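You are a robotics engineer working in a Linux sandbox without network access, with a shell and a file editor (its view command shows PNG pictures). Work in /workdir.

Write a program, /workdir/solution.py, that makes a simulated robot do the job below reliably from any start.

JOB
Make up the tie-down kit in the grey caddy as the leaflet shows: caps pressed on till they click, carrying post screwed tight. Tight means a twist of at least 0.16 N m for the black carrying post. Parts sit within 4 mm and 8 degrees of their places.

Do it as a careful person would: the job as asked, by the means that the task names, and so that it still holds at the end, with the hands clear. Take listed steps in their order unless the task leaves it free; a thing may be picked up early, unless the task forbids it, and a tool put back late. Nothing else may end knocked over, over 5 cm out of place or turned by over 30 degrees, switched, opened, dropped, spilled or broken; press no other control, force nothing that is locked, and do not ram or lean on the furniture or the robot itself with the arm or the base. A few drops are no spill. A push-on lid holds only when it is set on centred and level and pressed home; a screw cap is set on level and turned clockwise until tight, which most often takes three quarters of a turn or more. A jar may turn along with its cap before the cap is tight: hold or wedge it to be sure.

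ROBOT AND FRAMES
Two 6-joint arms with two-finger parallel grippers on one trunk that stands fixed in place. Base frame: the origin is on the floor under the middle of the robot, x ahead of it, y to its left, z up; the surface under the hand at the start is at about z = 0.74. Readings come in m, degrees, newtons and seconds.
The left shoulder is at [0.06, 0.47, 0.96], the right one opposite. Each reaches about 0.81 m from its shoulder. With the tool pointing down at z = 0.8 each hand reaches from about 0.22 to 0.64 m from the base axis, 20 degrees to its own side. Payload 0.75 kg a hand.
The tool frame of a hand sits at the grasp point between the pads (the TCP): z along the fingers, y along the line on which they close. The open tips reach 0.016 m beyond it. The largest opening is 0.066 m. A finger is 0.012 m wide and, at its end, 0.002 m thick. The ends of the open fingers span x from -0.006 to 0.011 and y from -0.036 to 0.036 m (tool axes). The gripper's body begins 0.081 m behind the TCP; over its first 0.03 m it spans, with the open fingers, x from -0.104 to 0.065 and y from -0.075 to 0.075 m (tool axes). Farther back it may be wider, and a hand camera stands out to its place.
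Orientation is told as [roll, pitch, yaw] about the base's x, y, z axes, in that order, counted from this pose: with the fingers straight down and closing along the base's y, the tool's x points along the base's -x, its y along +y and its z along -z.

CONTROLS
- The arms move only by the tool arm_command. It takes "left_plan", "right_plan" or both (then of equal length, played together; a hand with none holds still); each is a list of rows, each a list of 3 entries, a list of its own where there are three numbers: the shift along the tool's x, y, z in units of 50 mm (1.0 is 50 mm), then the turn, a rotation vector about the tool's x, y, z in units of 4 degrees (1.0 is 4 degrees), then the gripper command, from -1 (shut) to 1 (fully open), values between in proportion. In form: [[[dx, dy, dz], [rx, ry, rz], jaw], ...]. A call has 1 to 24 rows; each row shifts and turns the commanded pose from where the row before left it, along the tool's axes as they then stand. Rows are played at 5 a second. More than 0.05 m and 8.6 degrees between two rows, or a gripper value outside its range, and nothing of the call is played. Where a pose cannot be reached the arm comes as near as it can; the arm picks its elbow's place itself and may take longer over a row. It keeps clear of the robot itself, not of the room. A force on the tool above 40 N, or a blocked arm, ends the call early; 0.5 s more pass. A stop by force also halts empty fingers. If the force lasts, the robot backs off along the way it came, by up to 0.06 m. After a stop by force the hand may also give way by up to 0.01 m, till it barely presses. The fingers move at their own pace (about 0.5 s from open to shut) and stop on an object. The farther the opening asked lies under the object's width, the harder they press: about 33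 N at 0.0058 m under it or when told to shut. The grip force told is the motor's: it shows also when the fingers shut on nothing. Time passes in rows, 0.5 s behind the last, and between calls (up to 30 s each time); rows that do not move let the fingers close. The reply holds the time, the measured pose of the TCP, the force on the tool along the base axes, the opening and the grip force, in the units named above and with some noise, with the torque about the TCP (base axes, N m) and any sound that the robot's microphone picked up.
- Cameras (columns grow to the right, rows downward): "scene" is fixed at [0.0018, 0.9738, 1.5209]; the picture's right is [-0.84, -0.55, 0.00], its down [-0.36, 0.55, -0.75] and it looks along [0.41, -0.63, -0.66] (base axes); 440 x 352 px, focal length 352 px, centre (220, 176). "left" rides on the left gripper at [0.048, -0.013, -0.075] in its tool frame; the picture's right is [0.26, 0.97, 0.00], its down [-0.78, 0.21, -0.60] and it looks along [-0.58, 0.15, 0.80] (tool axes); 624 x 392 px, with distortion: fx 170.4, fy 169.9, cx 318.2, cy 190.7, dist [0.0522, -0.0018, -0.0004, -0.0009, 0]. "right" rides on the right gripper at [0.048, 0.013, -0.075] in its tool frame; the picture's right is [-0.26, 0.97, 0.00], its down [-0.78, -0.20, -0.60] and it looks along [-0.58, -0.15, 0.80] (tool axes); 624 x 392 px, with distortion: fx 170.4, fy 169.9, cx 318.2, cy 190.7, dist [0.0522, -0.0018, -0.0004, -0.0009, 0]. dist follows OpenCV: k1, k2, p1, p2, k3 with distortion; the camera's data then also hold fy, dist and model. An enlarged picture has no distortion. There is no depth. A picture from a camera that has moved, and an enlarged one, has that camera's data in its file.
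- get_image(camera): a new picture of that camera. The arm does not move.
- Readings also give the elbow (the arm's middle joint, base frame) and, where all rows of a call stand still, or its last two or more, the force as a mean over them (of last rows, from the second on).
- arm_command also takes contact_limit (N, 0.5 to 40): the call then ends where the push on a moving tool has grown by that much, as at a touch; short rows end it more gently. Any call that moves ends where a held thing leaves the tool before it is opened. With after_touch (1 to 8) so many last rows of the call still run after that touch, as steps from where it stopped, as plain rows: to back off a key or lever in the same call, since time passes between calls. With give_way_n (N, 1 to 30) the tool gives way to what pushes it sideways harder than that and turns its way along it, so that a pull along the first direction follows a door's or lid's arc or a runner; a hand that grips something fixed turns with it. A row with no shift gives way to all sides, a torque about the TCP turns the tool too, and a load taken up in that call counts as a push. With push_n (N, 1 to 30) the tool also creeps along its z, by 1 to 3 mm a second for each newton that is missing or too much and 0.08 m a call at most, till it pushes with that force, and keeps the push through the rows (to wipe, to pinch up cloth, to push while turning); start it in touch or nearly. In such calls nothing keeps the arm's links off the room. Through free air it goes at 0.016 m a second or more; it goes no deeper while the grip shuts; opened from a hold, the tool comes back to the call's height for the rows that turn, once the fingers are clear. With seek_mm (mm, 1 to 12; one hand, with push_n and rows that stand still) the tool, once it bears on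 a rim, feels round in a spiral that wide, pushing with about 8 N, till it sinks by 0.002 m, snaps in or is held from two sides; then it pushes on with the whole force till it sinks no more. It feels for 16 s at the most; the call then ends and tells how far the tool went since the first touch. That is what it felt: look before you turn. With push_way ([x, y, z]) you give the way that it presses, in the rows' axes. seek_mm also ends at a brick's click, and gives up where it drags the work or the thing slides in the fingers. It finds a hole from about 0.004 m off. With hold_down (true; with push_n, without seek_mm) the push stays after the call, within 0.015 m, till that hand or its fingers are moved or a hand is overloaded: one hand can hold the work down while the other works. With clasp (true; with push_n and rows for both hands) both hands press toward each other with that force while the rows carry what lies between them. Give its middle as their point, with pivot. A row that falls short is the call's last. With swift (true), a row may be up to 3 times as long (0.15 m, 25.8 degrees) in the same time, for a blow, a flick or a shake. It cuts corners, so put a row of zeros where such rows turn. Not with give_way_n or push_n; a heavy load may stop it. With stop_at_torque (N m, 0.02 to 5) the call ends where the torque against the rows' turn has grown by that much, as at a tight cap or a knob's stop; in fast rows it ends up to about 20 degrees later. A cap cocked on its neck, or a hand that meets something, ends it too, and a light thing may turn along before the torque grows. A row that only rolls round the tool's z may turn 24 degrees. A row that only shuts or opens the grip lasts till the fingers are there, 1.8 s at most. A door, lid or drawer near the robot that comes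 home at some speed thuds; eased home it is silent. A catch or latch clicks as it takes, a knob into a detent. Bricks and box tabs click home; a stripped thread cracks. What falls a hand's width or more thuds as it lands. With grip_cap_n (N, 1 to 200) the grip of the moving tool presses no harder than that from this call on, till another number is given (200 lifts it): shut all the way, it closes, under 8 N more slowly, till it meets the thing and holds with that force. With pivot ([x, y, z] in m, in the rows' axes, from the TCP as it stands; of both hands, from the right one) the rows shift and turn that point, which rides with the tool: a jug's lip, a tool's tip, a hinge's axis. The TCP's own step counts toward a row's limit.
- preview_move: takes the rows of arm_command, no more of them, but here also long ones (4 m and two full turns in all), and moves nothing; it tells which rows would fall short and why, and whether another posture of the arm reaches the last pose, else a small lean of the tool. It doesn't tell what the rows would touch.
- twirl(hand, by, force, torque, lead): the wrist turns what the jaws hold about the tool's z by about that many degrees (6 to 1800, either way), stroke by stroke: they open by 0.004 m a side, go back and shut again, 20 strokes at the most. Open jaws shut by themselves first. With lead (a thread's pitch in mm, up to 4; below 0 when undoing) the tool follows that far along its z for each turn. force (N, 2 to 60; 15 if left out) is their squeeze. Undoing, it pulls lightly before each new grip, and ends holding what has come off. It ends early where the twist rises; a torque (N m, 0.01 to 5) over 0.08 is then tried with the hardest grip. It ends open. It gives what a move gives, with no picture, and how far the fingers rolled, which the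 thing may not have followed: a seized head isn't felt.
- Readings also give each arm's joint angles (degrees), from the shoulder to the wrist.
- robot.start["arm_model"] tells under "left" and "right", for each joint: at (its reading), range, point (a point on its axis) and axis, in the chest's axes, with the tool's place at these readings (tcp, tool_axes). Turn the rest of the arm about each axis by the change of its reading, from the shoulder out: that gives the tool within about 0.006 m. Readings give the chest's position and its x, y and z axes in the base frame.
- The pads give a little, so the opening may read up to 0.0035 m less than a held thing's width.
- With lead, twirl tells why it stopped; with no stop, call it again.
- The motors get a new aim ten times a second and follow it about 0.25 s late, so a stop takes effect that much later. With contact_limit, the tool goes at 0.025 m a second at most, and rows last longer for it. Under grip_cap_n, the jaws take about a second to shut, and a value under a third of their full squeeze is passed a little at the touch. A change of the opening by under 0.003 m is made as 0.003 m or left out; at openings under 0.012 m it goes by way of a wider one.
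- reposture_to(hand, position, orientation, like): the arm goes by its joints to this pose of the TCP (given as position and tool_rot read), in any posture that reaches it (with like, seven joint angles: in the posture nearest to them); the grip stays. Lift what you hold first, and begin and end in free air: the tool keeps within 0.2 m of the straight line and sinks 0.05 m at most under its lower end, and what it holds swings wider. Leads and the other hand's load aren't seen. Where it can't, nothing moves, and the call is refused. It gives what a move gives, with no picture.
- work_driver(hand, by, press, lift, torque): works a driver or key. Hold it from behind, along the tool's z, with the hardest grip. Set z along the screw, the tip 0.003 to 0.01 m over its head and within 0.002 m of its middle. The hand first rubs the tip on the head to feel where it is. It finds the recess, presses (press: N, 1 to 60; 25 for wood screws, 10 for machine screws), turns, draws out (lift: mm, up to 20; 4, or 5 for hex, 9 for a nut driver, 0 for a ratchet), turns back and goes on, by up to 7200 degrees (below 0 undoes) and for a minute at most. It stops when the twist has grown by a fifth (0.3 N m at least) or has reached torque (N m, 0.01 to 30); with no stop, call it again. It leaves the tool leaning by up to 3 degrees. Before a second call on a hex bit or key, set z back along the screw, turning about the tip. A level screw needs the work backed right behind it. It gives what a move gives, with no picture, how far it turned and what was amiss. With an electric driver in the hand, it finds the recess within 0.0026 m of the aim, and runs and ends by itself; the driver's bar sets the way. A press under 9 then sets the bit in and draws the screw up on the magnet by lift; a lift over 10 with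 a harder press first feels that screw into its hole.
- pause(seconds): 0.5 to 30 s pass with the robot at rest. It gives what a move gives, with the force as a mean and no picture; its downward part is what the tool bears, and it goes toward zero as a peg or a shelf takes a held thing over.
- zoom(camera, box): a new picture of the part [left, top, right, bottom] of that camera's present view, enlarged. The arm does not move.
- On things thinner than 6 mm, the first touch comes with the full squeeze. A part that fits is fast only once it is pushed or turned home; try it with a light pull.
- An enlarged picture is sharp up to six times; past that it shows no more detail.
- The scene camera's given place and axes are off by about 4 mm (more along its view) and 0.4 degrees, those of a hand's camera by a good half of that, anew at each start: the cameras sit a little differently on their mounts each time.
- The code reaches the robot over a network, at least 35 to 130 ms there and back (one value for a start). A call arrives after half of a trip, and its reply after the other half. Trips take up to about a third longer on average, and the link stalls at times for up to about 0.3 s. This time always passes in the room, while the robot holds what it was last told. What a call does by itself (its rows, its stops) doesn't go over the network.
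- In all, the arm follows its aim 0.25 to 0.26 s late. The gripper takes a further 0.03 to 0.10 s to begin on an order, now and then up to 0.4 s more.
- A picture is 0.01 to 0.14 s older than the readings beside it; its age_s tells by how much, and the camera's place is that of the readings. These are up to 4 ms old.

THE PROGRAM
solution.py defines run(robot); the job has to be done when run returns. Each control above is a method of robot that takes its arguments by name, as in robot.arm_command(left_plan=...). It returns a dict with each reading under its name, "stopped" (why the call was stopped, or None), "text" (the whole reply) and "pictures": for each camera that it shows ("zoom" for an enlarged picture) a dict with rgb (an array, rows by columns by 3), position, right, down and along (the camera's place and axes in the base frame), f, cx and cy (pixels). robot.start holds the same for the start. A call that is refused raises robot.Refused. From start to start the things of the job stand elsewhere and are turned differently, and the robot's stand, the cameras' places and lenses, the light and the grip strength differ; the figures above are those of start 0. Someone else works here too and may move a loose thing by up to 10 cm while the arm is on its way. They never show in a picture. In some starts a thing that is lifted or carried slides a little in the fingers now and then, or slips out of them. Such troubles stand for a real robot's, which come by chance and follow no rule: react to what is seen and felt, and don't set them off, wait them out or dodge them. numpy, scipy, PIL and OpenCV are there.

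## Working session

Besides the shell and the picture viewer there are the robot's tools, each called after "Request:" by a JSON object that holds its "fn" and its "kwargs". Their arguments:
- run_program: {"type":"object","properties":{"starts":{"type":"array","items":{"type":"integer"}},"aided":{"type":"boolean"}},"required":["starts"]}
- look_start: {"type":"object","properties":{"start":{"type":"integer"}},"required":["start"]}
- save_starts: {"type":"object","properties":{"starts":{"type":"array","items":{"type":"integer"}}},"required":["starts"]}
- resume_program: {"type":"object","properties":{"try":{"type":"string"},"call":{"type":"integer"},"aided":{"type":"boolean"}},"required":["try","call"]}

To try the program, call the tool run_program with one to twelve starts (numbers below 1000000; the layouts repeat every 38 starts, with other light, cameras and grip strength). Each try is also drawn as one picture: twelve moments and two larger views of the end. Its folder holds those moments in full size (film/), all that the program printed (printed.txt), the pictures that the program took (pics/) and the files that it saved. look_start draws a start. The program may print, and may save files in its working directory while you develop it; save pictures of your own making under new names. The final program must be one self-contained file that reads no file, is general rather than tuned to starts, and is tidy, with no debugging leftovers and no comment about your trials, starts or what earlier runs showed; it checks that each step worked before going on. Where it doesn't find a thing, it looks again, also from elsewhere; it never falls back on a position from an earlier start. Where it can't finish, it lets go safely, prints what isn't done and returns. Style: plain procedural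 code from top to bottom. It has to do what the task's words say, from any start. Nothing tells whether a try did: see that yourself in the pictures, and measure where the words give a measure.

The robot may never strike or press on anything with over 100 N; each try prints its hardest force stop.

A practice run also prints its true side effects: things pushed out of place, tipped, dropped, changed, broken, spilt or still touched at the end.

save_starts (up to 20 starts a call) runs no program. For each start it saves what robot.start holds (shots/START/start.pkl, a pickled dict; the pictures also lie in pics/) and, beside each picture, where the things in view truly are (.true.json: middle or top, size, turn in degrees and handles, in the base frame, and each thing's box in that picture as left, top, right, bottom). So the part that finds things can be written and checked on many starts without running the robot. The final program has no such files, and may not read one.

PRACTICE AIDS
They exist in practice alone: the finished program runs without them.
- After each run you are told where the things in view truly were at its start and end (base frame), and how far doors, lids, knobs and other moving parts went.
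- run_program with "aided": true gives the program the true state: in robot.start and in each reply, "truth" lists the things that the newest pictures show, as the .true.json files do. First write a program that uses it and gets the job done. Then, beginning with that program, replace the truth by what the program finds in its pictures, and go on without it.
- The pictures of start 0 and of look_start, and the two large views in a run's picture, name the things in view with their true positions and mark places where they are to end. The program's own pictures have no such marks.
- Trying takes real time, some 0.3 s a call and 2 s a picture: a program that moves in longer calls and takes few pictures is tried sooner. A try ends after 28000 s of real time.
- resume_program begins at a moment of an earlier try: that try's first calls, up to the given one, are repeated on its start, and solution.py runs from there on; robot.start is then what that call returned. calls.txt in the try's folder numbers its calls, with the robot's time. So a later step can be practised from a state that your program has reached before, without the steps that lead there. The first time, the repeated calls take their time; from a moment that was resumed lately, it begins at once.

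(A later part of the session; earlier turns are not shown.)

```bash
cd /workdir; cat src/60_plan.py src/70_do.py
```

```text
# ---------------------------------------------------------------- room for the hands, and the choice of grasps

PINCH = np.array([3, 0, 12]) * MM
TIP = np.array([[-4, 0, 16], [10, 0, 16]]) * MM
TILTS = (0, 10, 20, 28, 35, 42, 49, 56)
STEEP = TILTS[3:]
BLOCKED = 100.0


def grasps(x, y, z, toe, yaws, width, cost=0.0, tilts=TILTS, final=True):
    """Ways to pinch a point of a part, with the fingertips no lower than toe; the tool leans about the closing line.

    A grasp that isn't final only serves to bring the part to a better place on the table.
    """
    found = []
    for yaw in yaws:
        for tilt in sorted({sign * tilt for tilt in tilts for sign in (-1, 1)}):
            G = flat(x * MM, y * MM, z * MM, yaw * DEG) @ spin(1, tilt * DEG) @ DOWN @ shift(*-PINCH)
            G = raised(G, max(0, toe * MM - apply(G, TIP)[:, 2].min()))
            found.append({"pose": G, "width": width * MM, "cost": cost, "final": final, "play": (2.5 if width < 10 else 4.5) * MM})
    return found


GRASPS = {
    "buckle": (grasps(0, 11, 7, 2.5, (90, -90), 34) + grasps(0, -5, 7, 2.5, (90, -90), 34, 1.0)
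               + grasps(12, 0, 6, 2, (0, 180), 46, 2.0) + grasps(-12, 0, 6, 2, (0, 180), 46, 2.0)
               + grasps(0, 0, 7, 2.5, (65, 115, -65, -115), 38, 8.0, STEEP, False)),
    "hook": (grasps(-5, -4.2, 4, 0.7, (-28, 152), 8) + grasps(-11, -1, 4, 0.7, (-28, 152), 8, 0.1)
             + grasps(25.5, 0, 4, 0.7, (0, 180, 18, 198), 44, 1.2) + grasps(-34, 0, 4, 0.7, (15, 195, 45, 225), 28, 1.8)
             + [grasp for a in (-20, 10, 35) for grasp in grasps(25.5 + 18 * np.cos(a * DEG), 18 * np.sin(a * DEG), 4, 0.7,
                                                                 (a + 90, a - 90), 8.5, 3.0, STEEP, False)]),
    "blue": grasps(0, 0, 11, 5, (0,), 54),
    "yellow": grasps(0, 0, 11, 5, (0,), 54),
    "cap": grasps(0, 0, 7, 2.5, (0,), 30),
    "guard": (grasps(-4, 19, 33, 26, (180,), 4) + grasps(19, -4, 33, 26, (-90,), 4)
              + grasps(-4, 19, 33, 26, (0,), 4, 1.2) + grasps(19, -4, 33, 26, (90,), 4, 1.2)
              + grasps(-4, 19, 33, 26, (155, 205, 25, -25), 6, 8.0, STEEP, False)
              + grasps(19, -4, 33, 26, (-65, -115, 65, 115), 6, 8.0, STEEP, False)),
    "post": (grasps(-3, 0, 87, 0, (0,), 39.5, 0.0, (0,))
             + grasps(0, 0, 90, 0, (0,), 39.5, 0.0, (20, 30, 38, 45, 52, 60, 75, 90, 105, 120, 135), False)),
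    "caddy": [grasp for side in (-1, 1) for along in np.linspace(-1, 1, 9)
              for grasp in grasps(105 * along, 98 * side, 18, 11, (0, 180), 4, 0.0, TILTS[:5])
              + grasps(158 * side, 48 * along, 18, 11, (90, -90), 4, 0.0, TILTS[:5])],
}
TURNS = {kind: spin(2, np.arange(0, 360, 15 if kind in ROUND + ("post",) else 360) * DEG) for kind in GRASPS}


def wide_gap(width):
    return np.minimum(OPEN, width + 13 * MM)


def easy_gap(width):
    return np.maximum(width + 5 * MM, 14 * MM)


def hand_outline():
    """Points on the underside of a shut hand, in the tool frame, and which way each moves as the fingers open."""
    fingers = [(x, side * y, 16 - back, side)
               for back in (0, 4, 8, 13, 19, 26, 34, 43, 58, 84) for side in (-1, 1)
               for x in np.linspace(max(-22, -4 - 0.31 * back), min(27, 10 + 0.25 * back), 4)
               for y in (min(0.09 * back, 5), min(27, 2 + 0.43 * back))]
    body = [(x, y, z, 0) for x0, x1, half, z in ((-22, 22, 75, -81), (35, 65, 28, -74), (-104, -40, 36, -100), (-104, -104, 36, -150))
            for x in np.linspace(x0, x1, 5) for y in np.linspace(-half, half, half // 6)]
    points = np.unique(np.array(fingers + body), axis=0)
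    return points[:, :3] * MM, points[:, 3:] * [0, 0.5, 0]


HAND_POINTS, OPENING = hand_outline()


def draw_heights(skip=None):
    """Maps, to the millimetre, how high the known things stand, and how deep each place lies in unknown ground."""
    caddy = caddy_pose()
    pieces = [(apply(pose, solid), 1) for kind, pose in [("caddy", caddy)] + in_caddy(caddy) for solid in SOLIDS[kind]]
    pieces += [(apply(part["pose"], POINTS[part["kind"]]), 7) for part in loose if part is not skip]
    heights = np.zeros((1000, 2000), np.float32)
    for points, margin in sorted(pieces, key=lambda piece: piece[0][:, 2].max()):
        hull = cv2.convexHull(np.round((points[:, :2] - ORIGIN) / MM)[:, ::-1].astype(np.int32))
        cv2.fillConvexPoly(heights, hull, points[:, 2].max() - TABLE)
        cv2.polylines(heights, [hull], True, points[:, 2].max() - TABLE, margin)
    heights[:175] = 0.095
    cell["heights"] = heights
    cell["near"] = cv2.dilate(heights, cv2.getStructuringElement(cv2.MORPH_ELLIPSE, (9, 9)))
    cell["around"] = cv2.dilate(heights, np.ones((37, 37), np.uint8))
    cell["unknown"] = cv2.distanceTransform((~cell["bare"]).astype(np.uint8), cv2.DIST_L2, 3) * GRID


def height_at(name, points):
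    index = np.clip(np.round((points[..., :2] - ORIGIN) / MM).astype(int), 0, [999, 1999])
    return cell[name][index[..., 0], index[..., 1]]


def overhang(X):
    """A cost for reaching over ground that was never seen bare; the robot's own side of the table is known."""
    depth = map_value("unknown", X) * (X[..., 0] > 0.24)
    slack = np.clip((X[..., 2] - TABLE - 0.07) * 0.3, 0, None) + 0.005
    return (np.clip(depth - slack, 0, None).max(-1) / 0.02) ** 1.5


def costs(hand, poses, gap):
    """How awkward it is to have the tool in each of these poses, with the fingers so far apart."""
    ok = (np.abs(poses[..., 2, 1]) < 0.12) & (poses[..., 2, 2] < -0.25)
    q = joints_for(hand, poses[ok])
    room = np.minimum(leeway(q), leeway(joints_for(hand, raised(poses[ok], 0.04))))
    ok[ok] = room > 0
    q, room = q[room > 0], room[room > 0]
    X = placed(poses[ok], HAND_POINTS + OPENING * np.broadcast_to(gap, ok.shape)[ok][:, None, None])
    body = HAND_POINTS[:, 2] < -0.05
    over = X[..., 2] - TABLE - body * 0.006
    result = np.full(ok.shape, BLOCKED)
    result[ok] = (BLOCKED * (over < height_at("heights", X) - 0.0005).any(-1)
                  + np.minimum((over < height_at("near", X) - 0.003).sum(-1) * 0.2, 1.5)
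                  + 0.5 * (over < height_at("around", X) + 0.005)[:, body].any(-1)
                  + overhang(X) + (np.arccos(np.clip(-poses[ok][:, 2, 2], -1, 1)) / (35 * DEG)) ** 2
                  + np.clip(1 - room / (20 * DEG), 0, 1) ** 2 * 1.5 + 0.05 * q[:, 5] ** 2)
    return result


def grasp_costs(kind, poses, gap):
    """The costs by pose of the part, hand, grasp and turn of a round part."""
    held, width, cost = (np.array([[grasp[key]] for grasp in GRASPS[kind]]) for key in ("pose", "width", "cost"))
    tools = np.array(poses)[:, None, None] @ TURNS[kind] @ held
    return np.stack([costs(hand, tools, gap(width)) + cost / 2 for hand in HANDS], 1)


def free_spots():
    """Bare places of the table, well spread, where a part may be set down in between."""
    taken = ~cell["bare"] | (cell["near"][::4, ::4] > 0)
    room = cv2.distanceTransform((~taken).astype(np.uint8), cv2.DIST_L2, 5) * GRID
    worth = np.minimum(room, 0.085) * (room > 0.052) * (PLACES[..., 0] < 0.62) - 0.03 * np.abs(PLACES[..., 1])
    spots = []
    while len(spots) < 16 and worth.max() > 0:
        spots.append(PLACES.reshape(-1, 2)[worth.argmax()])
        worth[norm(PLACES - spots[-1], axis=2) < 0.05 + 0.25 * abs(spots[-1][1])] = 0
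    return spots


def best_stop(kind, holds, near):
    """Lays a part on the bare table as upright as may be. Each way to hold it is a cost, a hand and a grasp.

    Returns the best way with its whole cost, and the part's pose on the table.
    """
    tilts = np.arange(-72, 73, 3) * DEG
    tools = spin(1, tilts) @ DOWN
    lowest, ways = placed(tools, HAND_POINTS)[..., 2].min(1), []
    for cost, hand, grasp in holds:
        poses = tools @ inv(grasp["pose"])
        lean = lean_of(kind, poses) / DEG
        guess = cost + np.where(lean < TIPPING[kind], lean / 8, 14 + lean / 10)
        for n in np.flatnonzero(placed(poses, POINTS[kind])[..., 2].min(1) < lowest + 2 * MM):
            ways.append((guess[n] + (tilts[n] / (35 * DEG)) ** 2, guess[n], hand, grasp, poses[n]))
    turns = np.array([flat(x, y, TABLE, yaw) for x, y in free_spots() for yaw in np.arange(0, 360, 30) * DEG])
    best = (BLOCKED, HANDS[0], None, None)
    for _, cost, hand, grasp, pose in sorted(ways, key=lambda way: way[0])[:60 * bool(len(turns))]:
        stops = turns @ grounded(kind, pose)
        total = cost + costs(hand, raised(stops @ grasp["pose"], 2 * MM), easy_gap(grasp["width"]))
        total += 3 * norm(stops[:, :2, 3] - near[:2], axis=1)
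        if total.min() < best[0]:
            best = (total.min(), hand, grasp, stops[total.argmin()])
    return best


def plan_rescue(part):
    """As plan, for a part that lies tipped or in the caddy: it is pinched across any of its lines that is about level."""
    kind, pose = part["kind"], part["pose"]
    lines = [(apply(turn @ grasp["pose"], PINCH), (turn @ grasp["pose"])[:3, 1], grasp["width"], grasp["cost"])
             for grasp in GRASPS[kind] for turn in TURNS[kind][:12] if grasp["pose"][2, 2] < -0.999]
    if kind != "post":
        lines += [(point * [1, 1, 0] + MIDDLES[kind] * [0, 0, 1], np.eye(3)[2], 2 * MIDDLES[kind][2], 2.0) for point, *_ in lines[:1]]
    floor, found = FLOOR * over_caddy(centre(kind, pose), -0.005), []
    for point, way, width, cost in lines:
        x, y, z = apply(raised(pose, -TABLE), point) / MM
        way = pose[:3, :3] @ way
        yaw = np.arctan2(way[1], way[0]) / DEG
        if abs(way[2]) < 0.55:
            found += grasps(x, y, z - 1, floor + 0.7, (yaw - 90, yaw + 90), width / MM + 3 + 10 * abs(way[2]), cost + 6 * abs(way[2]))
    tools = raised(np.array([grasp["pose"] for grasp in found]).reshape(-1, 4, 4), TABLE)
    holds = [(cost + grasp["cost"], hand, dict(grasp, pose=inv(pose) @ T, play=0.03)) for hand in HANDS
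             for cost, grasp, T in zip(costs(hand, tools, wide_gap(np.array([grasp["width"] for grasp in found]))), found, tools)
             if cost < BLOCKED]
    return best_stop(kind, holds, pose[:3, 3])


def plan(part, seat):
    """The next leg of a part's way to its seat: the cost of the whole way, the hand, the tool's pose on the part
    and the part's pose on the table at the end of this leg (None where it goes straight to its seat)."""
    kind = part["kind"]
    draw_heights(skip=part)
    if part["stray"]:
        return plan_rescue(part)
    take = grasp_costs(kind, [part["pose"]], wide_gap)[0]
    finish = grasp_costs(kind, [caddy_pose() @ seat], easy_gap)[0].min(-1)
    finish[:, [not grasp["final"] for grasp in GRASPS[kind]]] = BLOCKED
    onward, stop = finish, None
    if (take.min(-1) + finish).min() > 3:
        yaws = np.arange(0, 360, 360 if kind in ROUND else 20) * DEG
        stops = [flat(x, y, TABLE, yaw) @ rest for x, y in free_spots() for rest in RESTS[kind]
                 for yaw in (yaws[:1] if kind == "post" and rest[2, 2] > 0.9 else yaws)]
        if stops:
            there = grasp_costs(kind, stops, wide_gap).min(-1)
            via = np.full_like(finish, BLOCKED)
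            for _ in range(2):
                ways = there + (there + np.minimum(finish, via)).min((1, 2), keepdims=True) + 2.5
                via = ways.min(0)
            if (take.min(-1) + via).min() < (take.min(-1) + finish).min():
                onward, stop = via, ways.argmin(0)
    total = take + onward[..., None]
    h, g, t = np.unravel_index(total.argmin(), total.shape)
    grasp = dict(GRASPS[kind][g], pose=TURNS[kind][t] @ GRASPS[kind][g]["pose"])
    return total.min(), HANDS[h], grasp, None if stop is None else stops[stop[h, g]]

# ---------------------------------------------------------------- getting about and looking round

VIEWS = {"left": ((-20, 0.3, -15, 0), (10, 0.3, -15, 0), (10, 0.3, -15, 45), (10, 0.3, 0, 30), (0, 0.4, 10, 0),
                  (0, 0.55, 20, 0), (-15, 0.55, 20, 0), (-60, 0.55, 20, -90), (-45, 0.4, 10, 0)),
         "right": ((-20, 0.3, -15, 0), (-30, 0.3, -15, -45), (-45, 0.3, -15, -45), (-60, 0.5, 15, 45),
                   (-50, 0.55, 20, 0), (-40, 0.5, 15, 45), (-35, 0.5, 15, 0))}


def posture(hand, outward, radius, tilt, turn=0, z=1.0):
    """A pose of the tool in its arm's plane; the angles are in degrees."""
    x, y, _ = shoulder(hand)
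    return (flat(x, y, z, outward * SIDE[hand] * DEG) @ shift(radius, 0, 0)
            @ spin(1, -tilt * DEG) @ DOWN @ spin(2, turn * DEG))


def within_limits(q):
    return np.clip(q, LIMITS[:, 0], LIMITS[:, 1])


def swing(hand, goal, gap=None):
    """Goes by the joints to a pose high above the table, from another one."""
    arms[hand]["parked"] = False
    follow(hand, sweep(hand, arms[hand]["q"], joints_for(hand, goal)), gap)


def travel(hand, goal, gap=None):
    """Lifts the hand and its load over all that stands in the way, and brings it down at the goal."""
    arm = arms[hand]
    points = HAND_POINTS + OPENING * max(arm["gap"], gap or 0)
    if arm["load"]:
        points = np.vstack([points, apply(arm["load"]["held"], POINTS[arm["load"]["kind"]][::3])])
    start, routes = tool(hand), []
    for height in (0.03, 0.06, 0.09, 0.12, 0.16, 0.22):
        ends = [raised(T, max(0, TABLE + height - apply(T, points)[:, 2].min())) for T in (start, goal)]
        a, b = (within_limits(joints_for(hand, T)) for T in ends)
        t = np.linspace(0, 1, 25)[:, None]
        for tuck in (0, 12 * DEG, 24 * DEG):
            bend = np.array([0, -1, 1.1, 0, -0.1, 0]) * tuck
            X = placed(true_tool(hand, a + (b - a) * t + bend * np.sin(np.pi * t)), points)
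            close = (X[..., 2] - TABLE < height_at("around", X) + 0.015).any(-1)
            routes.append((5 * close.sum() + 4 * overhang(X).mean() + 3 * height + tuck, len(routes), ends, a, b, bend))
    _, _, ends, a, b, bend = min(routes)
    across = sweep(hand, a, b)
    across = [q + bend * np.sin(np.pi * norm(q - a) / (norm(b - a) + 1e-9)) for q in across]
    up, down = (line(hand, A, B) if norm(A - B) > 2 * MM else [] for A, B in ((start, ends[0]), (ends[1], goal)))
    arm["parked"] = False
    follow(hand, within_limits(np.array(up + across + down)), gap)


def park(hand):
    if not arms[hand]["parked"]:
        (travel if "heights" in cell else swing)(hand, posture(hand, -5, 0.25, 0, 0, 1.03))
        arms[hand]["parked"] = True


def clear_way_for(hand):
    park(HANDS[1 - HANDS.index(hand)])


def look_round(hand):
    """Wide pictures from high above this hand's half of the table."""
    clear_way_for(hand)
    pics = []
    for view in VIEWS[hand]:
        (travel if "heights" in cell else swing)(hand, posture(hand, *view), OPEN)
        stay(hand)
        pics.append(look(hand))
        if "mat" not in arms[hand]:
            arms[hand]["tips"].append(look(hand, tool(hand)[:3, 3], 2.2))
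    if "mat" not in arms[hand]:
        arms[hand]["mat"] = mat_colour(pics)
        calibrate_fingers(arms[hand]["tips"])
    return pics


def learn_from(pic):
    """Learns from a picture that should show the caddy; returns whether it shows that the caddy isn't there."""
    if share_in_view(pic, caddy_pose()) < 0.3:
        return False
    T, found, info = sight_caddy(pic, caddy_pose(), True)
    return not (found > 0.45 and learn(pic, T, info))


def calibrate(hand):
    """Looks at the caddy from postures like those of the work, to learn how far off this arm's readings are."""
    clear_way_for(hand)
    for aside, short, tilt, turn, z in ((0, 0.1, 0, 0, 0.9), (8, 0.04, 10, 70, 0.88), (-8, 0.04, 10, -70, 0.88),
                                        (0, 0.12, 30, 0, 0.88), (0, 0.16, 15, 0, 0.87)):
        middle = caddy_pose()[:3, 3]
        x, y = middle[:2] - shoulder(hand)[:2]
        outward = (np.arctan2(y, x) / DEG - aside) * SIDE[hand]
        radius = min(np.hypot(x, y) - short, 0.55 + 0.0033 * tilt)
        goal = posture(hand, outward, radius, tilt, turn, z)
        if costs(hand, goal[None], OPEN)[0] < 5:
            travel(hand, goal)
            stay(hand)
            if learn_from(look(hand, middle, 1.3)) and learn_from(look(hand)):
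                find_caddy(hand)


def survey():
    """Finds the caddy, the loose parts and the bare table."""
    pics = look_round("right") + look_round("left")
    if not locate_caddy(pics):
        raise Trouble("the caddy wasn't found")
    for pic in pics:
        learn_from(pic)
    for hand in HANDS:
        if not arms[hand].get("calibrated"):
            map_table(pics)
            draw_heights()
            calibrate(hand)
            arms[hand]["calibrated"] = True
    map_table(pics)
    loose.clear()
    note_parts(pics)
    for kind, pose in [("caddy", caddy_pose())] + [(part["kind"], part["pose"]) for part in loose]:
        clear_ground(kind, pose)
    return pics


def clear_ground(kind, pose):
    """Ground that a known thing covers or hides isn't unknown."""
    hull = cv2.convexHull(np.round((apply(pose, POINTS[kind])[:, :2] - ORIGIN) / GRID)[:, ::-1].astype(np.int32))
    cell["bare"] |= (grown(cv2.fillConvexPoly(np.zeros_like(cell["table"]), hull, 1), 5) & cell["table"]) > 0


def look_near(hand, place, count=3):
    """Wide pictures from above a place of the table: the clearest view first, and then from well apart."""
    clear_way_for(hand)
    arm = arms[hand]
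    x, y = place[:2] - shoulder(hand)[:2]
    far = np.hypot(x, y)
    views = np.array([posture(hand, (np.arctan2(y, x) + aside / far) / DEG * SIDE[hand], np.clip(far - short, 0.22, 0.56),
                              np.clip((far - 0.45) * 100, 0, 25), turn, 0.92)
                      for short in (0.12, 0.04, -0.03, -0.09) for aside in (-0.07, 0, 0.07) for turn in (-45, 0, 45)])
    worth = -np.minimum(costs(hand, views, OPEN), 20) - 3 * norm(views[:, :2, 3] - place[:2], axis=1)
    round_about = place + np.vstack([ring(0, 0, 0, r) for r in (10, 30, 60, 100)])[None]
    for n, q in enumerate(joints_for(hand, views)):
        view = dict(arm["lens"], hand=hand, q=q, gap=arm["gap"] if arm["load"] else OPEN, load=arm["load"])
        worth[n] += 8 * lifted(view, hidden(view) == 0, round_about).mean()
    pics = []
    for _ in range(count):
        view = views[worth.argmax()]
        travel(hand, view, None if arm["load"] else OPEN)
        stay(hand)
        pics.append(look(hand))
        worth -= 30 * np.clip(0.12 - norm(views[:, :2, 3] - view[:2, 3], axis=1), 0, None)
    return pics


def find_caddy(hand):
    """Finds the caddy again after it has been moved."""
    before = caddy_pose()
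    if not locate_caddy(look_near(hand, before[:3, 3])):
        raise Trouble("the caddy wasn't found")
    clear_ground("caddy", caddy_pose())
    draw_heights()
```

```bash
cd /workdir; cat src/75_take.py src/80_put.py src/90_run.py x/log.py x/drop.py
```

```text
# ---------------------------------------------------------------- taking and setting down

def grip(hand, kind, pose, grasp):
    """Shuts the fingers on a thing at a measured pose."""
    arm, goal = arms[hand], pose @ grasp["pose"]
    top = TABLE + RIM * MM if kind == "caddy" else apply(pose, POINTS[kind])[:, 2].max()
    over = top - apply(goal, TIP)[:, 2].min()
    move(hand, raised(goal, over + 12 * MM), wide_gap(grasp["width"]))
    align(hand, raised(goal, over + 3 * MM), 1.5 * MM)
    lower(hand, goal)
    stay(hand, 3, 0.0)
    if abs(arm["gap"] + 1 * MM - grasp["width"]) > grasp["play"] or arm["gap"] < 1 * MM:
        stay(hand, 2, wide_gap(grasp["width"]))
        raise Trouble(f"the grip missed the {kind}")
    held = inv(grasp["pose"] @ nudge(offset(goal, tool(hand)) * [1, 0, 1, 0, 1, 0]))
    arm["load"] = {"kind": kind, "held": held, "taken": held, "width": arm["gap"] + 1 * MM, "gap": arm["gap"]}


def take(part, seat):
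    """Picks a part up for the next leg of its way. Returns the hand and where the leg ends, as plan does."""
    kind, looker = part["kind"], None
    for _ in range(5):
        cell["last seen"] = part["pose"]
        cost, hand, grasp, stop = plan(part, seat)
        if cost >= BLOCKED:
            break
        lookout = raised(part["pose"] @ grasp["pose"] @ shift(0, 0, -0.03), 0.018)
        near = offset(tool(hand), lookout)
        if looker == hand and norm(near[:3]) < 0.025 and norm(near[3:]) < 25 * DEG:
            forget(part)
            grip(hand, kind, pose, grasp)
            move(hand, raised(pose @ grasp["pose"], 0.025), step=0.012)
            return hand, stop
        clear_way_for(hand)
        draw_heights()
        travel(hand, lookout, OPEN)
        stay(hand)
        looker, pose = hand, inspect(hand, part)
        if pose is None:
            break
    forget(part)
    cell["misses"].append((kind, centre(kind, part["pose"])))
    raise Trouble(f"no way to take the {kind} to its place" if cost >= BLOCKED else f"the {kind} isn't where it was")


def holding(hand):
    load = arms[hand]["load"]
    return bool(load) and arms[hand]["gap"] > max(load["gap"] - 4 * MM, load["gap"] / 2)


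def load_pose(hand):
    return tool(hand) @ arms[hand]["load"]["held"]


def look_at_load(hand, zoom=1.7):
    """A picture of the held part, by which its pose in the fingers is refitted: it may have slid or swung there."""
    arm = arms[hand]
    load = arm["load"]
    stay(hand)
    if not holding(hand):
        raise Trouble(f"the {load['kind']} has left the fingers")
    pic = look(hand, centre(load["kind"], load_pose(hand)), zoom)
    kind = "lever" if load["kind"] == "buckle" else load["kind"]
    pinch = inv(arm["mount"]) @ shift(*PINCH)

    def refit(T, mm, degrees):
        sigma = np.r_[mm * MM, 0.5 * MM, mm * MM, 0.8 * DEG, degrees * DEG, 0.8 * DEG]
        return fit(pic, kind, T, screened(pic, kind, T), sigma, (8, 5, 3.5, 2.5, 2), inv(T) @ pinch)[:2]

    T, found = refit(inv(arm["mount"]) @ load["taken"], 1.3, 0.5)
    if found < 0.8:
        poses = pinch @ spin(1, np.arange(-36, 37, 4) * DEG) @ inv(pinch) @ inv(arm["mount"]) @ load["taken"]
        shifts = grid(1 * MM, (pinch[:3, 0], -8 * MM, 8 * MM), (pinch[:3, 2], -8 * MM, 14 * MM))
        starts = scan(pic, kind, poses, shifts, hidden(pic, with_load=False), 2.5)[:3] + [T]
        moved, better = max((refit(start, 2, 2.5) for start in starts), key=lambda result: result[1])
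        if better > max(found + 0.2, 0.55):
            T = moved
            slid = offset(pinch, T @ inv(load["taken"]) @ arm["mount"] @ pinch) * [1, 0, 1, 0, 1, 0]
            load["taken"] = shift(*PINCH) @ nudge(slid) @ shift(*-PINCH) @ load["taken"]
    load["held"] = arm["mount"] @ T
    return pic


def aim_for(hand, pose):
    """The pose for the held part, turned as suits the arm if it is round, and the cost of holding it there."""
    load = arms[hand]["load"]
    poses = pose @ TURNS[load["kind"]]
    tools = poses @ inv(load["held"])
    cost = costs(hand, raised(tools, 3 * MM), easy_gap(load["width"]))
    best = (cost + 0.15 * np.abs(joints_for(hand, tools)[:, 5] - arms[hand]["q"][5])).argmin()
    return poses[best], cost[best]


def let_go(hand, rise):
    load = arms[hand]["load"]
    arms[hand]["load"] = None
    stay(hand, 3, easy_gap(load["width"]))
    move(hand, raised(tool(hand), rise), step=0.01)


def set_down(hand, stop):
    """Puts the held part on the table; returns it as a loose part."""
    load = arms[hand]["load"]
    kind = load["kind"]
    draw_heights()
    pose = aim_for(hand, stop)[0]
    travel(hand, raised(pose, 0.025) @ inv(load["held"]))
    look_at_load(hand)
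    move(hand, raised(pose, 0.012) @ inv(load["held"]))
    lower(hand, raised(pose, -1.5 * MM) @ inv(load["held"]))
    cell["last seen"] = pose
    let_go(hand, 0.04)
    stray = lean_of(kind, pose) > TIPPING[kind] * DEG
    loose.append({"kind": kind, "pose": pose if stray else laid_flat(kind, pose), "score": 1.0, "stray": stray})
    return loose[-1]


def put_aside(hand):
    """Sets the held part down on the bare table, where that is easiest."""
    load = arms[hand]["load"]
    draw_heights()
    stop = best_stop(load["kind"], [(0.0, hand, {"pose": inv(load["held"]), "width": load["width"]})], tool(hand)[:3, 3])[3]
    if stop is None:
        raise Trouble(f"there is no room to set the {load['kind']} down")
    set_down(hand, stop)

# ---------------------------------------------------------------- putting parts in

ENTRY = {"buckle": 22, "hook": 28, "blue": 69.5, "yellow": 69.5, "cap": 69.5, "guard": 25.5, "post": 24.5}
FASTENED = ("cap", "post")
PROUD = {"cap": 5 * MM, "post": 7 * MM}
REACH = {"post": 0.575, "cap": 0.615}


def caddy_in(pic, things=()):
    """The caddy's pose as this hand finds it from here; None if it isn't about where it was."""
    for rough, mm, degrees in ((False, 1.5, 0.5), (True, 15, 4)):
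        T, found, info = sight_caddy(pic, caddy_pose(), rough, things)
        if found > 0.55:
            doubt_caddy(mm, degrees)
            if learn(pic, T, info):
                T = sight_caddy(pic, caddy_pose(), False, things)[0] if rough else T
                draw_heights()
                return camera(pic) @ T
    return None


def caddy_below(hand, zoom=1.7):
    """Measures both the held part and the caddy under it."""
    caddy = caddy_in(look_at_load(hand, zoom))
    if caddy is None:
        raise Trouble("the caddy isn't where it was")
    return caddy


def beyond_reach(caddy):
    """By how much a seat lies too far from the shoulders; caps and post need a hand that is about upright."""
    return max(min(norm((caddy @ seat)[:2, 3] - shoulder(hand)[:2]) for hand in HANDS) - REACH.get(kind, 0.7)
               for kind, seat in SEATS[len(seated):])


def in_the_way(caddy):
    """How many loose parts the caddy would touch at this pose."""
    return sum((np.abs(apply(inv(caddy) @ part["pose"], POINTS[part["kind"]])[:, :2]) < [0.175, 0.115]).all(1).any()
               for part in loose)


def draw_caddy_near(urgent):
    """Slides a caddy that stands too far off nearer by its wall; unless that is urgent, only where the way is free."""
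    caddy = caddy_pose()
    if beyond_reach(caddy) <= 0:
        return
    slides = [shift(*r * spin(2, a)[:3, 0]) for r in np.arange(0.015, 0.2, 0.01) for a in np.arange(90, 271, 10) * DEG]
    slides = [slide for slide in slides if beyond_reach(slide @ caddy) < -0.005]
    slide = min(slides, key=lambda slide: norm(slide[:2, 3]) + 0.03 * in_the_way(slide @ caddy))
    if in_the_way(slide @ caddy) and not urgent:
        return
    draw_heights()
    way = slide[:2, 3] / norm(slide[:2, 3])
    levers = np.array([(caddy @ grasp["pose"])[:2, 3] - caddy[:2, 3] for grasp in GRASPS["caddy"]])
    cost = grasp_costs("caddy", [caddy], wide_gap)[0, ..., 0] + 40 * np.abs(levers @ [-way[1], way[0]]) - 10 * levers @ way
    h, g = np.unravel_index(cost.argmin(), cost.shape)
    hand, grasp = HANDS[h], GRASPS["caddy"][g]
    clear_way_for(hand)
    travel(hand, raised(caddy @ grasp["pose"], 0.08), OPEN)
    stay(hand)
    seen = caddy_in(look(hand, caddy[:3, 3], 1.2))
    if seen is None or apart(seen, caddy) > 0.02:
        raise Trouble("the caddy isn't where it was")
    grip(hand, "caddy", seen, grasp)
    try:
        move(hand, slide @ tool(hand), step=0.006)
    finally:
        let_go(hand, 0.04)
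    find_caddy(hand)


def misfit(kind, pose, seat):
    """How far a part is from its seat: sideways, upward, and by what angle."""
    d = offset(seat, pose)
    lean = np.arccos(min(1, seat[:3, 2] @ pose[:3, 2]))
    return norm(d[:2]), d[2], lean if kind in ROUND + ("post",) else norm(d[3:])


def insert(hand, seat):
    """Lowers the held part onto its seat, by what the hand's camera shows. Returns with the part still held."""
    load = arms[hand]["load"]
    kind, caddy = load["kind"], caddy_pose()
    entry = ENTRY[kind] * MM - seat[2, 3]
    draw_heights()
    pose, cost = aim_for(hand, caddy @ seat)
    if cost >= BLOCKED:
        raise Trouble(f"the {kind} can't be brought to its seat as it is held")
    seat = inv(caddy) @ pose

    def over(height):
        along = np.cross(tool(hand)[:3, 1], [0, 0, 1])
        return shift(*probes[0] * MM * along[:2], height) @ caddy @ seat @ inv(load["held"])

    cell["heard"], probes = "", [0, -2.2, 2.2, 0]
    travel(hand, over(0.09 - seat[2, 3]))
    caddy = caddy_below(hand, 1.3)
    for _ in range(4):
        for _ in range(3):
            move(hand, over(entry + 0.01))
            caddy = caddy_below(hand)
            if apart(tool(hand), over(0)) < 4 * MM:
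                break
        align(hand, over(entry + 0.003), 0.9 * MM)
        lower(hand, over(1 * MM))
        if "snap" in cell["heard"]:
            return
        caddy = caddy_below(hand)
        aside, above, angle = misfit(kind, load_pose(hand), caddy @ seat)
        print(f"{kind}: {aside / MM:.1f} mm aside, {above / MM:.1f} mm above, {angle / DEG:.1f} degrees off its seat")
        if aside < 4.5 * MM and above < (entry - 3 * MM if kind in FASTENED else 5 * MM) and angle < 12 * DEG:
            return
        if apart(tool(hand), over(0)) < 1.3 * MM:
            probes.pop(0)
        move(hand, raised(tool(hand), entry + 0.016 - above), step=0.012)
    raise Trouble(f"the {kind} didn't go onto its seat")


def on_seat(hand, kind, seat, proud=0.0):
    """The pose of a part that has been let go, if it is on its seat or stands no more than proud above; else None."""
    stay(hand, 2, max(arms[hand]["asked"], 0.05))
    place = centre(kind, caddy_pose() @ seat)
    pic = look(hand, place, np.clip(norm(place - (tool(hand) @ arms[hand]["mount"])[:3, 3]) / 0.085, 1.7, 3))
    caddy = caddy_in(pic, [(kind, caddy_pose() @ seat)])
    if caddy is None:
        raise Trouble("the caddy isn't where it was")
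    T = inv(camera(pic)) @ raised(caddy @ seat, proud / 2)
    sigma = np.r_[2 * MM, 2 * MM, 2 * MM + proud / 3, 2 * DEG, 2 * DEG, 4 * DEG]
    T, found, _ = max((fit(pic, kind, start, screened(pic, kind, start), sigma, (10, 6, 4, 2.5, 2))
                       for start in T @ spin(2, np.array([0, 15, 30] if kind == "post" else [0]) * DEG)), key=lambda result: result[1])
    aside, above, angle = misfit(kind, camera(pic) @ T, caddy @ seat)
    print(f"   let go: found {found:.2f} {aside / MM:.1f} mm aside, {above / MM:.1f} mm above, {angle / DEG:.1f} degrees")
    if found > 0.45 and aside < 3.6 * MM and -5 * MM < above < 3.6 * MM + proud and angle < 7 * DEG + 10 * proud:
        return camera(pic) @ T
    return None


def click_on(hand, seat):
    """Presses a cap that sits loose on its spindle home, with the shut fingertips and the hand as upright as can be."""
    for _ in range(3):
        if "snap" in cell["heard"]:
            return
        cap = on_seat(hand, "cap", seat, PROUD["cap"])
        if cap is None:
            raise Trouble("the cap doesn't sit on its spindle")
        poses = cap @ TURNS["cap"][:, None] @ [grasp["pose"] for grasp in grasps(0, 0, 20, 16, (0,), 0, 0.0, range(0, 30, 4))]
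        cost = costs(hand, raised(poses, 0.004), 0.0) + 30 * (1 + poses[..., 2, 2])
        touch = poses.reshape(-1, 4, 4)[cost.argmin()]
        tips = apply(touch, TIP)
        touch = shift(*apply(cap, np.array([0, 0, 0.016])) - tips[tips[:, 2] < tips[:, 2].min() + 1.5 * MM].mean(0)) @ touch
        travel(hand, raised(touch, 0.02), 0.0)
        align(hand, raised(touch, 0.007), 1.5 * MM)
        lower(hand, touch)
        for force in (20, 30):
            if "snap" not in cell["heard"]:
                rows = [[[0, 0, 0], [0, 0, 0], -1]] * 10
                take_readings(cell["robot"].arm_command(**{hand + "_plan": rows}, push_n=force, push_way=list(-tool(hand)[2, :3])))
                resync(hand)
        move(hand, raised(touch, 0.03), step=0.012)
    if "snap" not in cell["heard"]:
        raise Trouble("the cap didn't click")


def tighten(hand):
    """Turns on in small steps; returns whether the twist has come to about twice the 0.16 N m that count as tight."""
    twists = [0.0, 0.0]
    while len(twists) < 26 and arms[hand]["aim"][5] < LIMITS[5, 1]:
        roll(hand, arms[hand]["aim"][5] + 1.5 * DEG, 2 * DEG)
        twists.append(arms[hand]["twist"])
        if np.mean(twists[-3:]) > 0.3 or twists[-1] > 0.45:
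            return True
    return False


def screw_on(hand):
    """Turns the post that stands on its stud clockwise, stroke by stroke, till it is tight."""
    arm, top = arms[hand], tool(hand)[2, 3]
    for stroke in range(1, 12):
        while arm["q"][5] < 130 * DEG:
            free = roll(hand, min(arm["q"][5] + 90 * DEG, 135 * DEG), 4 * DEG, stop_at_torque=0.15)
            if (not free or arm["twist"] > 0.17) and tighten(hand):
                return
        place = tool(hand)
        stay(hand, 2, wide_gap(arm["load"]["width"]))
        roll(hand, -165 * DEG, 8 * DEG)
        move(hand, shift(*place[:2, 3] - tool(hand)[:2, 3], top - min(stroke * 1.2, 7) * MM - tool(hand)[2, 3]) @ tool(hand))
        stay(hand, 3, 0.0)
        if not holding(hand):
            break
    raise Trouble("the post didn't get tight")


def grip_standing_post(hand, seat):
    """Takes hold again of a post that stands on its stud; returns the hand that holds it."""
    cost = grasp_costs("post", [caddy_pose() @ seat], wide_gap)[0, :, 0]
    h, t = np.unravel_index(cost.argmin(), cost.shape)
    hand, grasp = HANDS[h], dict(GRASPS["post"][0], pose=TURNS["post"][t] @ GRASPS["post"][0]["pose"])
    clear_way_for(hand)
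    travel(hand, raised(caddy_pose() @ seat @ grasp["pose"], 0.05), OPEN)
    pose = on_seat(hand, "post", seat, PROUD["post"])
    if pose is None:
        raise Trouble("the post doesn't stand on its stud")
    grip(hand, "post", shift(*pose[:3, 3] - (caddy_pose() @ seat)[:3, 3]) @ caddy_pose() @ seat, grasp)
    return hand

# ---------------------------------------------------------------- the job

def begin(robot):
    cell.clear()
    cell.update(robot=robot, heard="", misses=[], state=np.zeros(33), covariance=np.diag(np.r_[ERROR_SPREAD, ERROR_SPREAD, 0, 0, 0] ** 2))
    loose.clear()
    seated.clear()
    take_readings(robot.start)
    for n, hand in enumerate(HANDS):
        arm, lens = arms[hand], robot.start["pictures"][hand]
        mount = inv(forward(hand, arm["q"])) @ given_pose(lens)
        arm.update({"errors": cell["state"][15 * n:15 * n + 15], "lens": lens, "given mount": mount, "mount": mount,
                    "lag": np.zeros((2, 6)), "asked": OPEN, "load": None, "parked": False, "tips": []})
        resync(hand)
        move(hand, raised(tool(hand), max(0, 1.0 - tool(hand)[2, 3])))


def fetch(kind, seat):
    """Gets a part of this kind into a hand that can put it on the seat, a fallen one first; returns that hand."""
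    if not any(part["kind"] == kind for part in loose):
        find_stray(survey(), kind, cell["last seen"])
    parts = [part for part in loose if part["kind"] == kind]
    if not parts:
        raise Trouble(f"no {kind} is in sight")
    part = min(parts, key=lambda part: min(plan(part, seat)[0], BLOCKED) - 5 * part["score"] - 50 * part["stray"])
    for _ in range(7):
        hand, stop = take(part, seat)
        if stop is None:
            return hand
        part = set_down(hand, stop)
    raise Trouble(f"the {kind} didn't get near enough to its seat")


def bring(kind, seat, urgent):
    """Brings a part of this kind onto its seat; returns the hand, which still holds it."""
    hand = next((hand for hand in HANDS if holding(hand)), None)
    if not hand:
        draw_caddy_near(urgent or kind in FASTENED)
        hand = fetch(kind, seat)
    insert(hand, seat)
    return hand


def finish(hand, kind, seat):
    """Fastens a part that is on its seat where the leaflet asks for it, lets it go and checks that it sits well."""
    cell["last seen"] = caddy_pose() @ seat
    if kind == "post" and not holding(hand):
        hand = grip_standing_post(hand, seat)
    try:
        if kind == "post":
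            screw_on(hand)
    finally:
        if arms[hand]["load"]:
            let_go(hand, 0.04)
    if kind == "cap":
        click_on(hand, seat)
    if on_seat(hand, kind, seat) is None:
        raise Trouble(f"the {kind} doesn't sit on its seat")


def recover(kind, seat):
    """After a failed step, draws the hand up and looks what has changed. Returns the hand if the part is on its seat."""
    hand = min(HANDS, key=lambda hand: arms[hand]["parked"])
    arm, caddy = arms[hand], caddy_pose()
    resync(hand)
    if arm["load"]:
        cell["last seen"] = load_pose(hand)
    if not holding(hand):
        arm["load"] = None
        stay(hand, 2, min(OPEN, max(arm["asked"], arm["gap"] + 0.008)))
    move(hand, raised(tool(hand), np.clip(TABLE + 0.13 - tool(hand)[2, 3], 0.02, 0.08)), step=0.015)
    place = centre(kind, cell["last seen"])
    pics = look_near(hand, place)
    if sum(map(learn_from, pics)) > 1:
        find_caddy(hand)
    if arm["load"]:
        if norm(offset(caddy, caddy_pose()) / spread(10, 3)) < 1:
            put_aside(hand)
        return None
    if norm((place - centre(kind, caddy @ seat))[:2]) < 0.06:
        look_near(hand, centre(kind, caddy_pose() @ seat), 1)
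        if on_seat(hand, kind, seat, PROUD.get(kind, 0.0)) is not None:
            return hand
    find_stray(pics, kind, cell["last seen"])
    note_parts(pics)
    return None


def fit_in(kind, seat):
    """Does one step of the leaflet, trying again where it fails; returns whether it is done."""
    for attempt in range(12):
        try:
            hand = recover(kind, seat) if attempt else None
            finish(hand or bring(kind, seat, attempt > 1), kind, seat)
            seated.append((kind, seat))
            return True
        except (Trouble, cell["robot"].Refused) as trouble:
            print(trouble)
    return False


def run(robot):
    begin(robot)
    survey()
    cell["last seen"] = caddy_pose()
    for kind, seat in SEATS:
        if not fit_in(kind, seat):
            break
    for hand in HANDS:
        if holding(hand):
            put_aside(hand)
        park(hand)

# ======================== development harness
import pickle, traceback, builtins, time as _time
np.set_printoptions(precision=1, suppress=True, linewidth=200)
_L = dict(calls=[], fits=[], lag=[], n=0, npic=0, t=0, truth=[], out=[])
def print(*a):
    _L['out'].append('#%d %.0fs ' % (_L['n'], _L['t']) + ' '.join(map(str, a)))
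class _Rec:
    def __init__(s, r): s.r = r; s.start = r.start; s.Refused = r.Refused
    def __getattr__(s, name):
        def f(**k):
            r = getattr(s.r, name)(**k); _L['n'] += 1; _L['t'] = r.get('t', _L['t'])
            if name != 'zoom': _L['last'] = r
            if 'truth' in r: _L['truth'] = r['truth']
            for p in r['pictures'].values(): p['call'] = _L['n']; p['truth'] = r.get('truth')
            _L['calls'].append((name, k, dict(r, pictures={c: {a: b for a, b in p.items() if a != 'rgb'} for c, p in r['pictures'].items()})))
            extra = [x for x in r if not x.startswith(('left', 'right', 'chest')) and x not in ('t', 'text', 'stopped', 'pictures', 'truth')]
            extra = [x for x in extra if x != 'stops so far']
            if name != 'zoom' and (extra or r['stopped']): 'force on the tool changed' in str(r['stopped']) and not r.get('heard') or print('   !', name, {x[:60]: str(r[x])[:150] for x in extra if x != 'stops so far'} or '', r['stopped'] if not extra else '')
            return r
        return f
_fit = fit
def fit(pic, kind, T, cover, sigma, *a, **k):
    res = _fit(pic, kind, T, cover, sigma, *a, **k)
    shape = k.get('pattern') or PATTERNS[kind]
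    _L['fits'].append(dict(call=pic.get('call'), kind=kind, T0=T, T=res[0], found=float(res[1]), info=res[2], hand=pic['hand'], q=pic['q'], gap=pic['gap'], C=camera(pic),
                           mount=arms[pic['hand']]['mount'], u=edges(pic, shape, res[0], cover)[1].astype(np.float32), truth=pic.get('truth'), by=traceback.extract_stack(limit=2)[0].name, sigma=sigma, args=a, cover=cv2.imencode('.png', cover)[1]))
    return res
_follow = follow
def follow(hand, path, *a, **k):
    q0 = arms[hand]['q']; r = _follow(hand, path, *a, **k)
    _L['lag'].append(dict(h=hand, call=_L['n'], q0=q0, before=path[-2] if len(path) > 1 else q0, goal=path[-1], q=arms[hand]['q'], aim=arms[hand]['aim'], F=_L['last'][hand + '_force'], opt=k, load=bool(arms[hand]['load']), by=traceback.extract_stack(limit=3)[0].name))
    return r
_plan = plan
def plan(part, seat):
    r = _plan(part, seat)
    if traceback.extract_stack(limit=2)[0].name == 'take' and r[2]:
        G = part['pose'] @ r[2]['pose']
        print('  plan', part['kind'], centre(part['kind'], part['pose']) / MM, 'STRAY' * bool(part['stray']), 'cost %.1f' % r[0], r[1], 'w%d' % round(r[2]['width'] / MM), 'tilt %.0f' % (np.arccos(-G[2, 2] * .9999) / DEG), 'stop', None if r[3] is None else r[3][:2, 3] / MM)
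    return r
_survey = survey
def survey():
    r = _survey()
    print('survey', cell['state'][30:] / [MM, MM, DEG], ' '.join('%s(%.0f,%.0f|%.2f)' % (p['kind'], *centre(p['kind'], p['pose'])[:2] / MM, p['score']) for p in sorted(loose, key=lambda p: p['kind'])))
    cv2.imwrite('map%d.png' % _L['n'], (cell['bare'] * 120 + cell['table'] * 100).astype(np.uint8))
    for h in HANDS: print('  ', h, arms[h]['errors'] / np.r_[MM, MM, MM, [DEG] * 6, spread(1, 1)], (arms[h]['mount'] - arms[h]['given mount'])[:3, 3] / MM)
    return r
_ta = tumbled_at
def tumbled_at(pics, place, kind, before):
    s, P = _ta(pics, place, kind, before); c = centre(kind, P)
    tr = [(t['centre'], t['yaw'], t['tilt']) for p in pics[:1] for t in p.get('truth') or [] if kind in t['name'] and norm(np.array(t['centre']) - c) < .04]
    print('  stray?', kind, '%.2f' % s, c / MM, 'lean %.0f' % (np.arccos(P[2, 2] * .9999) / DEG), 'in' if over_caddy(c) else 'out', tr[:1])
    return s, P
_lal = look_at_load
def look_at_load(hand, *a):
    h0 = arms[hand]['load']['held']; n = len(_L['fits']); pic = _lal(hand, *a); P = shift(*PINCH)
    d = offset(P, arms[hand]['load']['held'] @ inv(h0) @ P) / spread(1, 1); f = [round(x['found'], 2) for x in _L['fits'][n:]]
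    _L.setdefault('held', []).append((_L['n'], arms[hand]['load']['kind'], d, f))
    if norm(d[:3]) > 2.5 or norm(d[3:]) > 4 or max(f) < .5: print('   held moved', d, f)
    return pic
import copy
_look = look
def look(hand, point=None, zoom=1.0):
    pic = _look(hand, point, zoom); a = arms[hand]
    _L.setdefault('pics', {})[_L['n']] = copy.deepcopy(dict(hand=hand, q=pic['q'], gap=pic['gap'], load=pic['load'], mount=a['mount'], mat=a.get('mat'), state=cell['state'], cov=cell['covariance'].astype(np.float32), point=point, zoom=zoom,
        seated=seated, loose=loose, last=cell.get('last seen'), by=[f.name for f in traceback.extract_stack(limit=4)[:3]], part=_L.get('part')))
    return pic
_inspect = inspect
def inspect(hand, part):
    _L['part'] = copy.deepcopy(part); r = _inspect(hand, part); _L['part'] = None; return r
_run = run
def run(robot):
    t0 = _time.time(); robot = _Rec(robot)
    try: globals().get('trial', _run)(robot)
    except Exception: print(traceback.format_exc())
    _L.update(final=_L['truth'], nseated=len(seated), caddy=caddy_pose(), bare=cell.get('bare'), table=cell.get('table'))
    open('out.txt', 'w').write('\n'.join(_L['out']))
    pickle.dump(_L, open('L.pkl', 'wb'))
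    builtins.print('seated', len(seated), 'real s', round(_time.time() - t0), _L['out'][-1][-100:].replace('\n', ' '))
_insert = insert
_done = set()
def insert(hand, seat):
    load = arms[hand]['load']
    if len(seated) in _done: return _insert(hand, seat)
    _done.add(len(seated)); rng = np.random.default_rng(int(cell['state'][30] * 1e6) + len(seated))
    draw_heights(); pose = aim_for(hand, caddy_pose() @ seat)[0]
    goal = shift(*rng.uniform(-.05, .05, 2), 0.08 - seat[2, 3]) @ pose @ inv(load['held'])
    travel(hand, goal); stay(hand, 3, min(OPEN, load['width'] + .012)); stay(hand, 3, 0.0)
    print('DROPPED', load['kind'], centre(load['kind'], inv(caddy_pose()) @ load_pose(hand)) / MM)
    raise Trouble('dropped')
def trial(robot):
    SEATS[:] = [SEATS[i] for i in (1, 4, 8, 10, 12, 14, 18)]
    global missing
    full = {'buckle': 3, 'hook': 3, 'blue': 1, 'yellow': 1, 'cap': 1, 'guard': 3, 'post': 0}
    _m = missing
    missing = lambda kind: _m(kind) + full[kind]
    _run(robot)
```

```bash
cd /workdir; cat lg.py | head -40; ls runs | tail -12; python3 lg.py 019_start3 -q | tail -60
```

```text
# lg.py run [from [to]] [-p]: compact log
import sys,re
a=[x for x in sys.argv[1:] if x[0]!='-']; lo=int(a[1]) if len(a)>1 else 0; hi=int(a[2]) if len(a)>2 else 99999
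out=[]; n=0
for l in open(f'/workdir/runs/{a[0]}/out.txt'):
    m=re.match(r'#(\d+) (\d+)s (.*)',l)
    if not m: out.append(l.rstrip()[:150]); continue
    n=int(m[1]); s=m[3].strip()
    if not lo<=n<=hi or re.match(r'(left|right) \[|dropped|held moved|! \{.heard.: .(snap|thud)',s) and '-h' not in sys.argv: continue
    if s.startswith('survey'): s=s[:30] if '-s' not in sys.argv else s
    if s.startswith('plan') and '-p' not in sys.argv and ('STRAY' not in s or '-q' in sys.argv): continue
    m2=re.match(r'stray\? \w+ (\S+)',s)
    if m2 and float(m2[1])<.45: continue
    m2=re.match(r'let go: found (\S+)',s)
    if m2 and float(m2[1])<.3: continue
    for x,y in ((' mm aside,','a'),(' mm above,','z'),(r' degrees.*','d'),('; the commanded pose.*',''),(r'\(the readings.*',''),('arm_command ',''),(' stop None',''),(r'(\d\d)\.\d?',r'\1'),(r'\[ +','['),(' +',' '),('let go: found','ok?'),(r"^the ",''),(r'\(\[0\.','(['),(r', 0\.',' '),(r'(\d)\.0,',r'\1,')):
        s=re.sub(x,y,s)
    out.append(f'{n} {s}'[:400 if '-s' in sys.argv else 110])
print(' | '.join(out))
016_start0
017_start0
018_start0
018_start12
018_start15
018_start21
018_start25
018_start29
019_start14
019_start15
019_start3
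019_start7
101 survey [301 291 188] blu | 133 DROPPED buckle [-27 -58 86] | 150 ok? 0.75 2.5a -1.5z 1.4d | 152 ok? 0.75 2.5a -1.4z 1.5d | 164 DROPPED hook [-34 56 83] | 181 stray? hook 0.80 [336 255 759] lean 15 in [([336 256 752], -171, 0)] | 189 grip missed the hook | 206 stray? hook 0.83 [329 258 751] lean 1 in [([329 259 752], -167, 0)] | 241 hook: 1.0a 1.4z 0.4d | 245 ok? 0.92 0.9a 1.1z 1.6d | 256 DROPPED blue [-107 13 91] | 273 stray? blue 0.78 [441 276 775] lean 15 in [([44 278 77], -117, 155)] | 294 ! {'stopped in row 5 (left hand)': 'the force on the tool passed its limit at 40 N  | 295 left arm was stopped in row 5 (left hand): the force on the tool passed its limit at 40 N  | 307 stray? blue 0.79 [575 137 752] lean 1 out [([574 14 752], -163, 180)] | 328 blue: 1.6a 0.3z 0.4d | 332 ok? 0.73 1.3a 0.4z 0.7d | 343 DROPPED yellow [-111 -29 89] | 360 stray? yellow 0.67 [416 340 770] lean 1 in [([412 343 775], -140, 45)] | 397 yellow: 0.7a 0.8z 0.3d | 401 ok? 0.94 1.7a -0.5z 1.5d | 414 DROPPED cap [-49 16 85] | 431 stray? cap 0.80 [354 283 763 ] lean 90 in [] | 486 cap: 0.7a 2.5z 0.3d | 490 ok? 0.90 0.8a 1.9z 0.9d | 495 ! {'heard': 'snap'} | 499 ok? 0.88 0.6a 0.4z 0.6d | 514 DROPPED guard [161 88 102] | 556 caddy isn't where it was | 587 caddy isn't where it was | 616 caddy isn't where it was | 637 guard isn't where it was | 649 stray? guard 0.65 [318 92 761 ] lean 90 out [] | 652 guard isn't where it was | 664 stray? guard 0.48 [738 595 764] lean 30 out [] | 664 stray? guard 0.55 [730 662 754] lean 75 out [] | 680 caddy isn't where it was | 701 guard isn't where it was | 713 stray? guard 0.46 [311 98 771] lean 15 out [] | 716 guard isn't where it was | 728 stray? guard 0.73 [395 450 762] lean 1 out [([393 452 762], 177, 0)] | 728 stray? guard 0.50 [405 446 764] lean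 60 out [([393 452 762], 177, 0)] | 728 stray? guard 0.54 [259 467 768] lean 60 out [([256 46 762], -35, 0)] | 731 guard isn't where it was | 743 stray? guard 0.74 [396 449 762] lean 1 out [([393 452 762], 177, 0)] | 743 stray? guard 0.56 [261 466 768] lean 60 out [([256 46 762], -35, 0)] | 746 guard isn't where it was | 758 stray? guard 0.51 [255 458 757] lean 75 out [([256 46 762], -35, 0)] | 767 grip missed the guard
```

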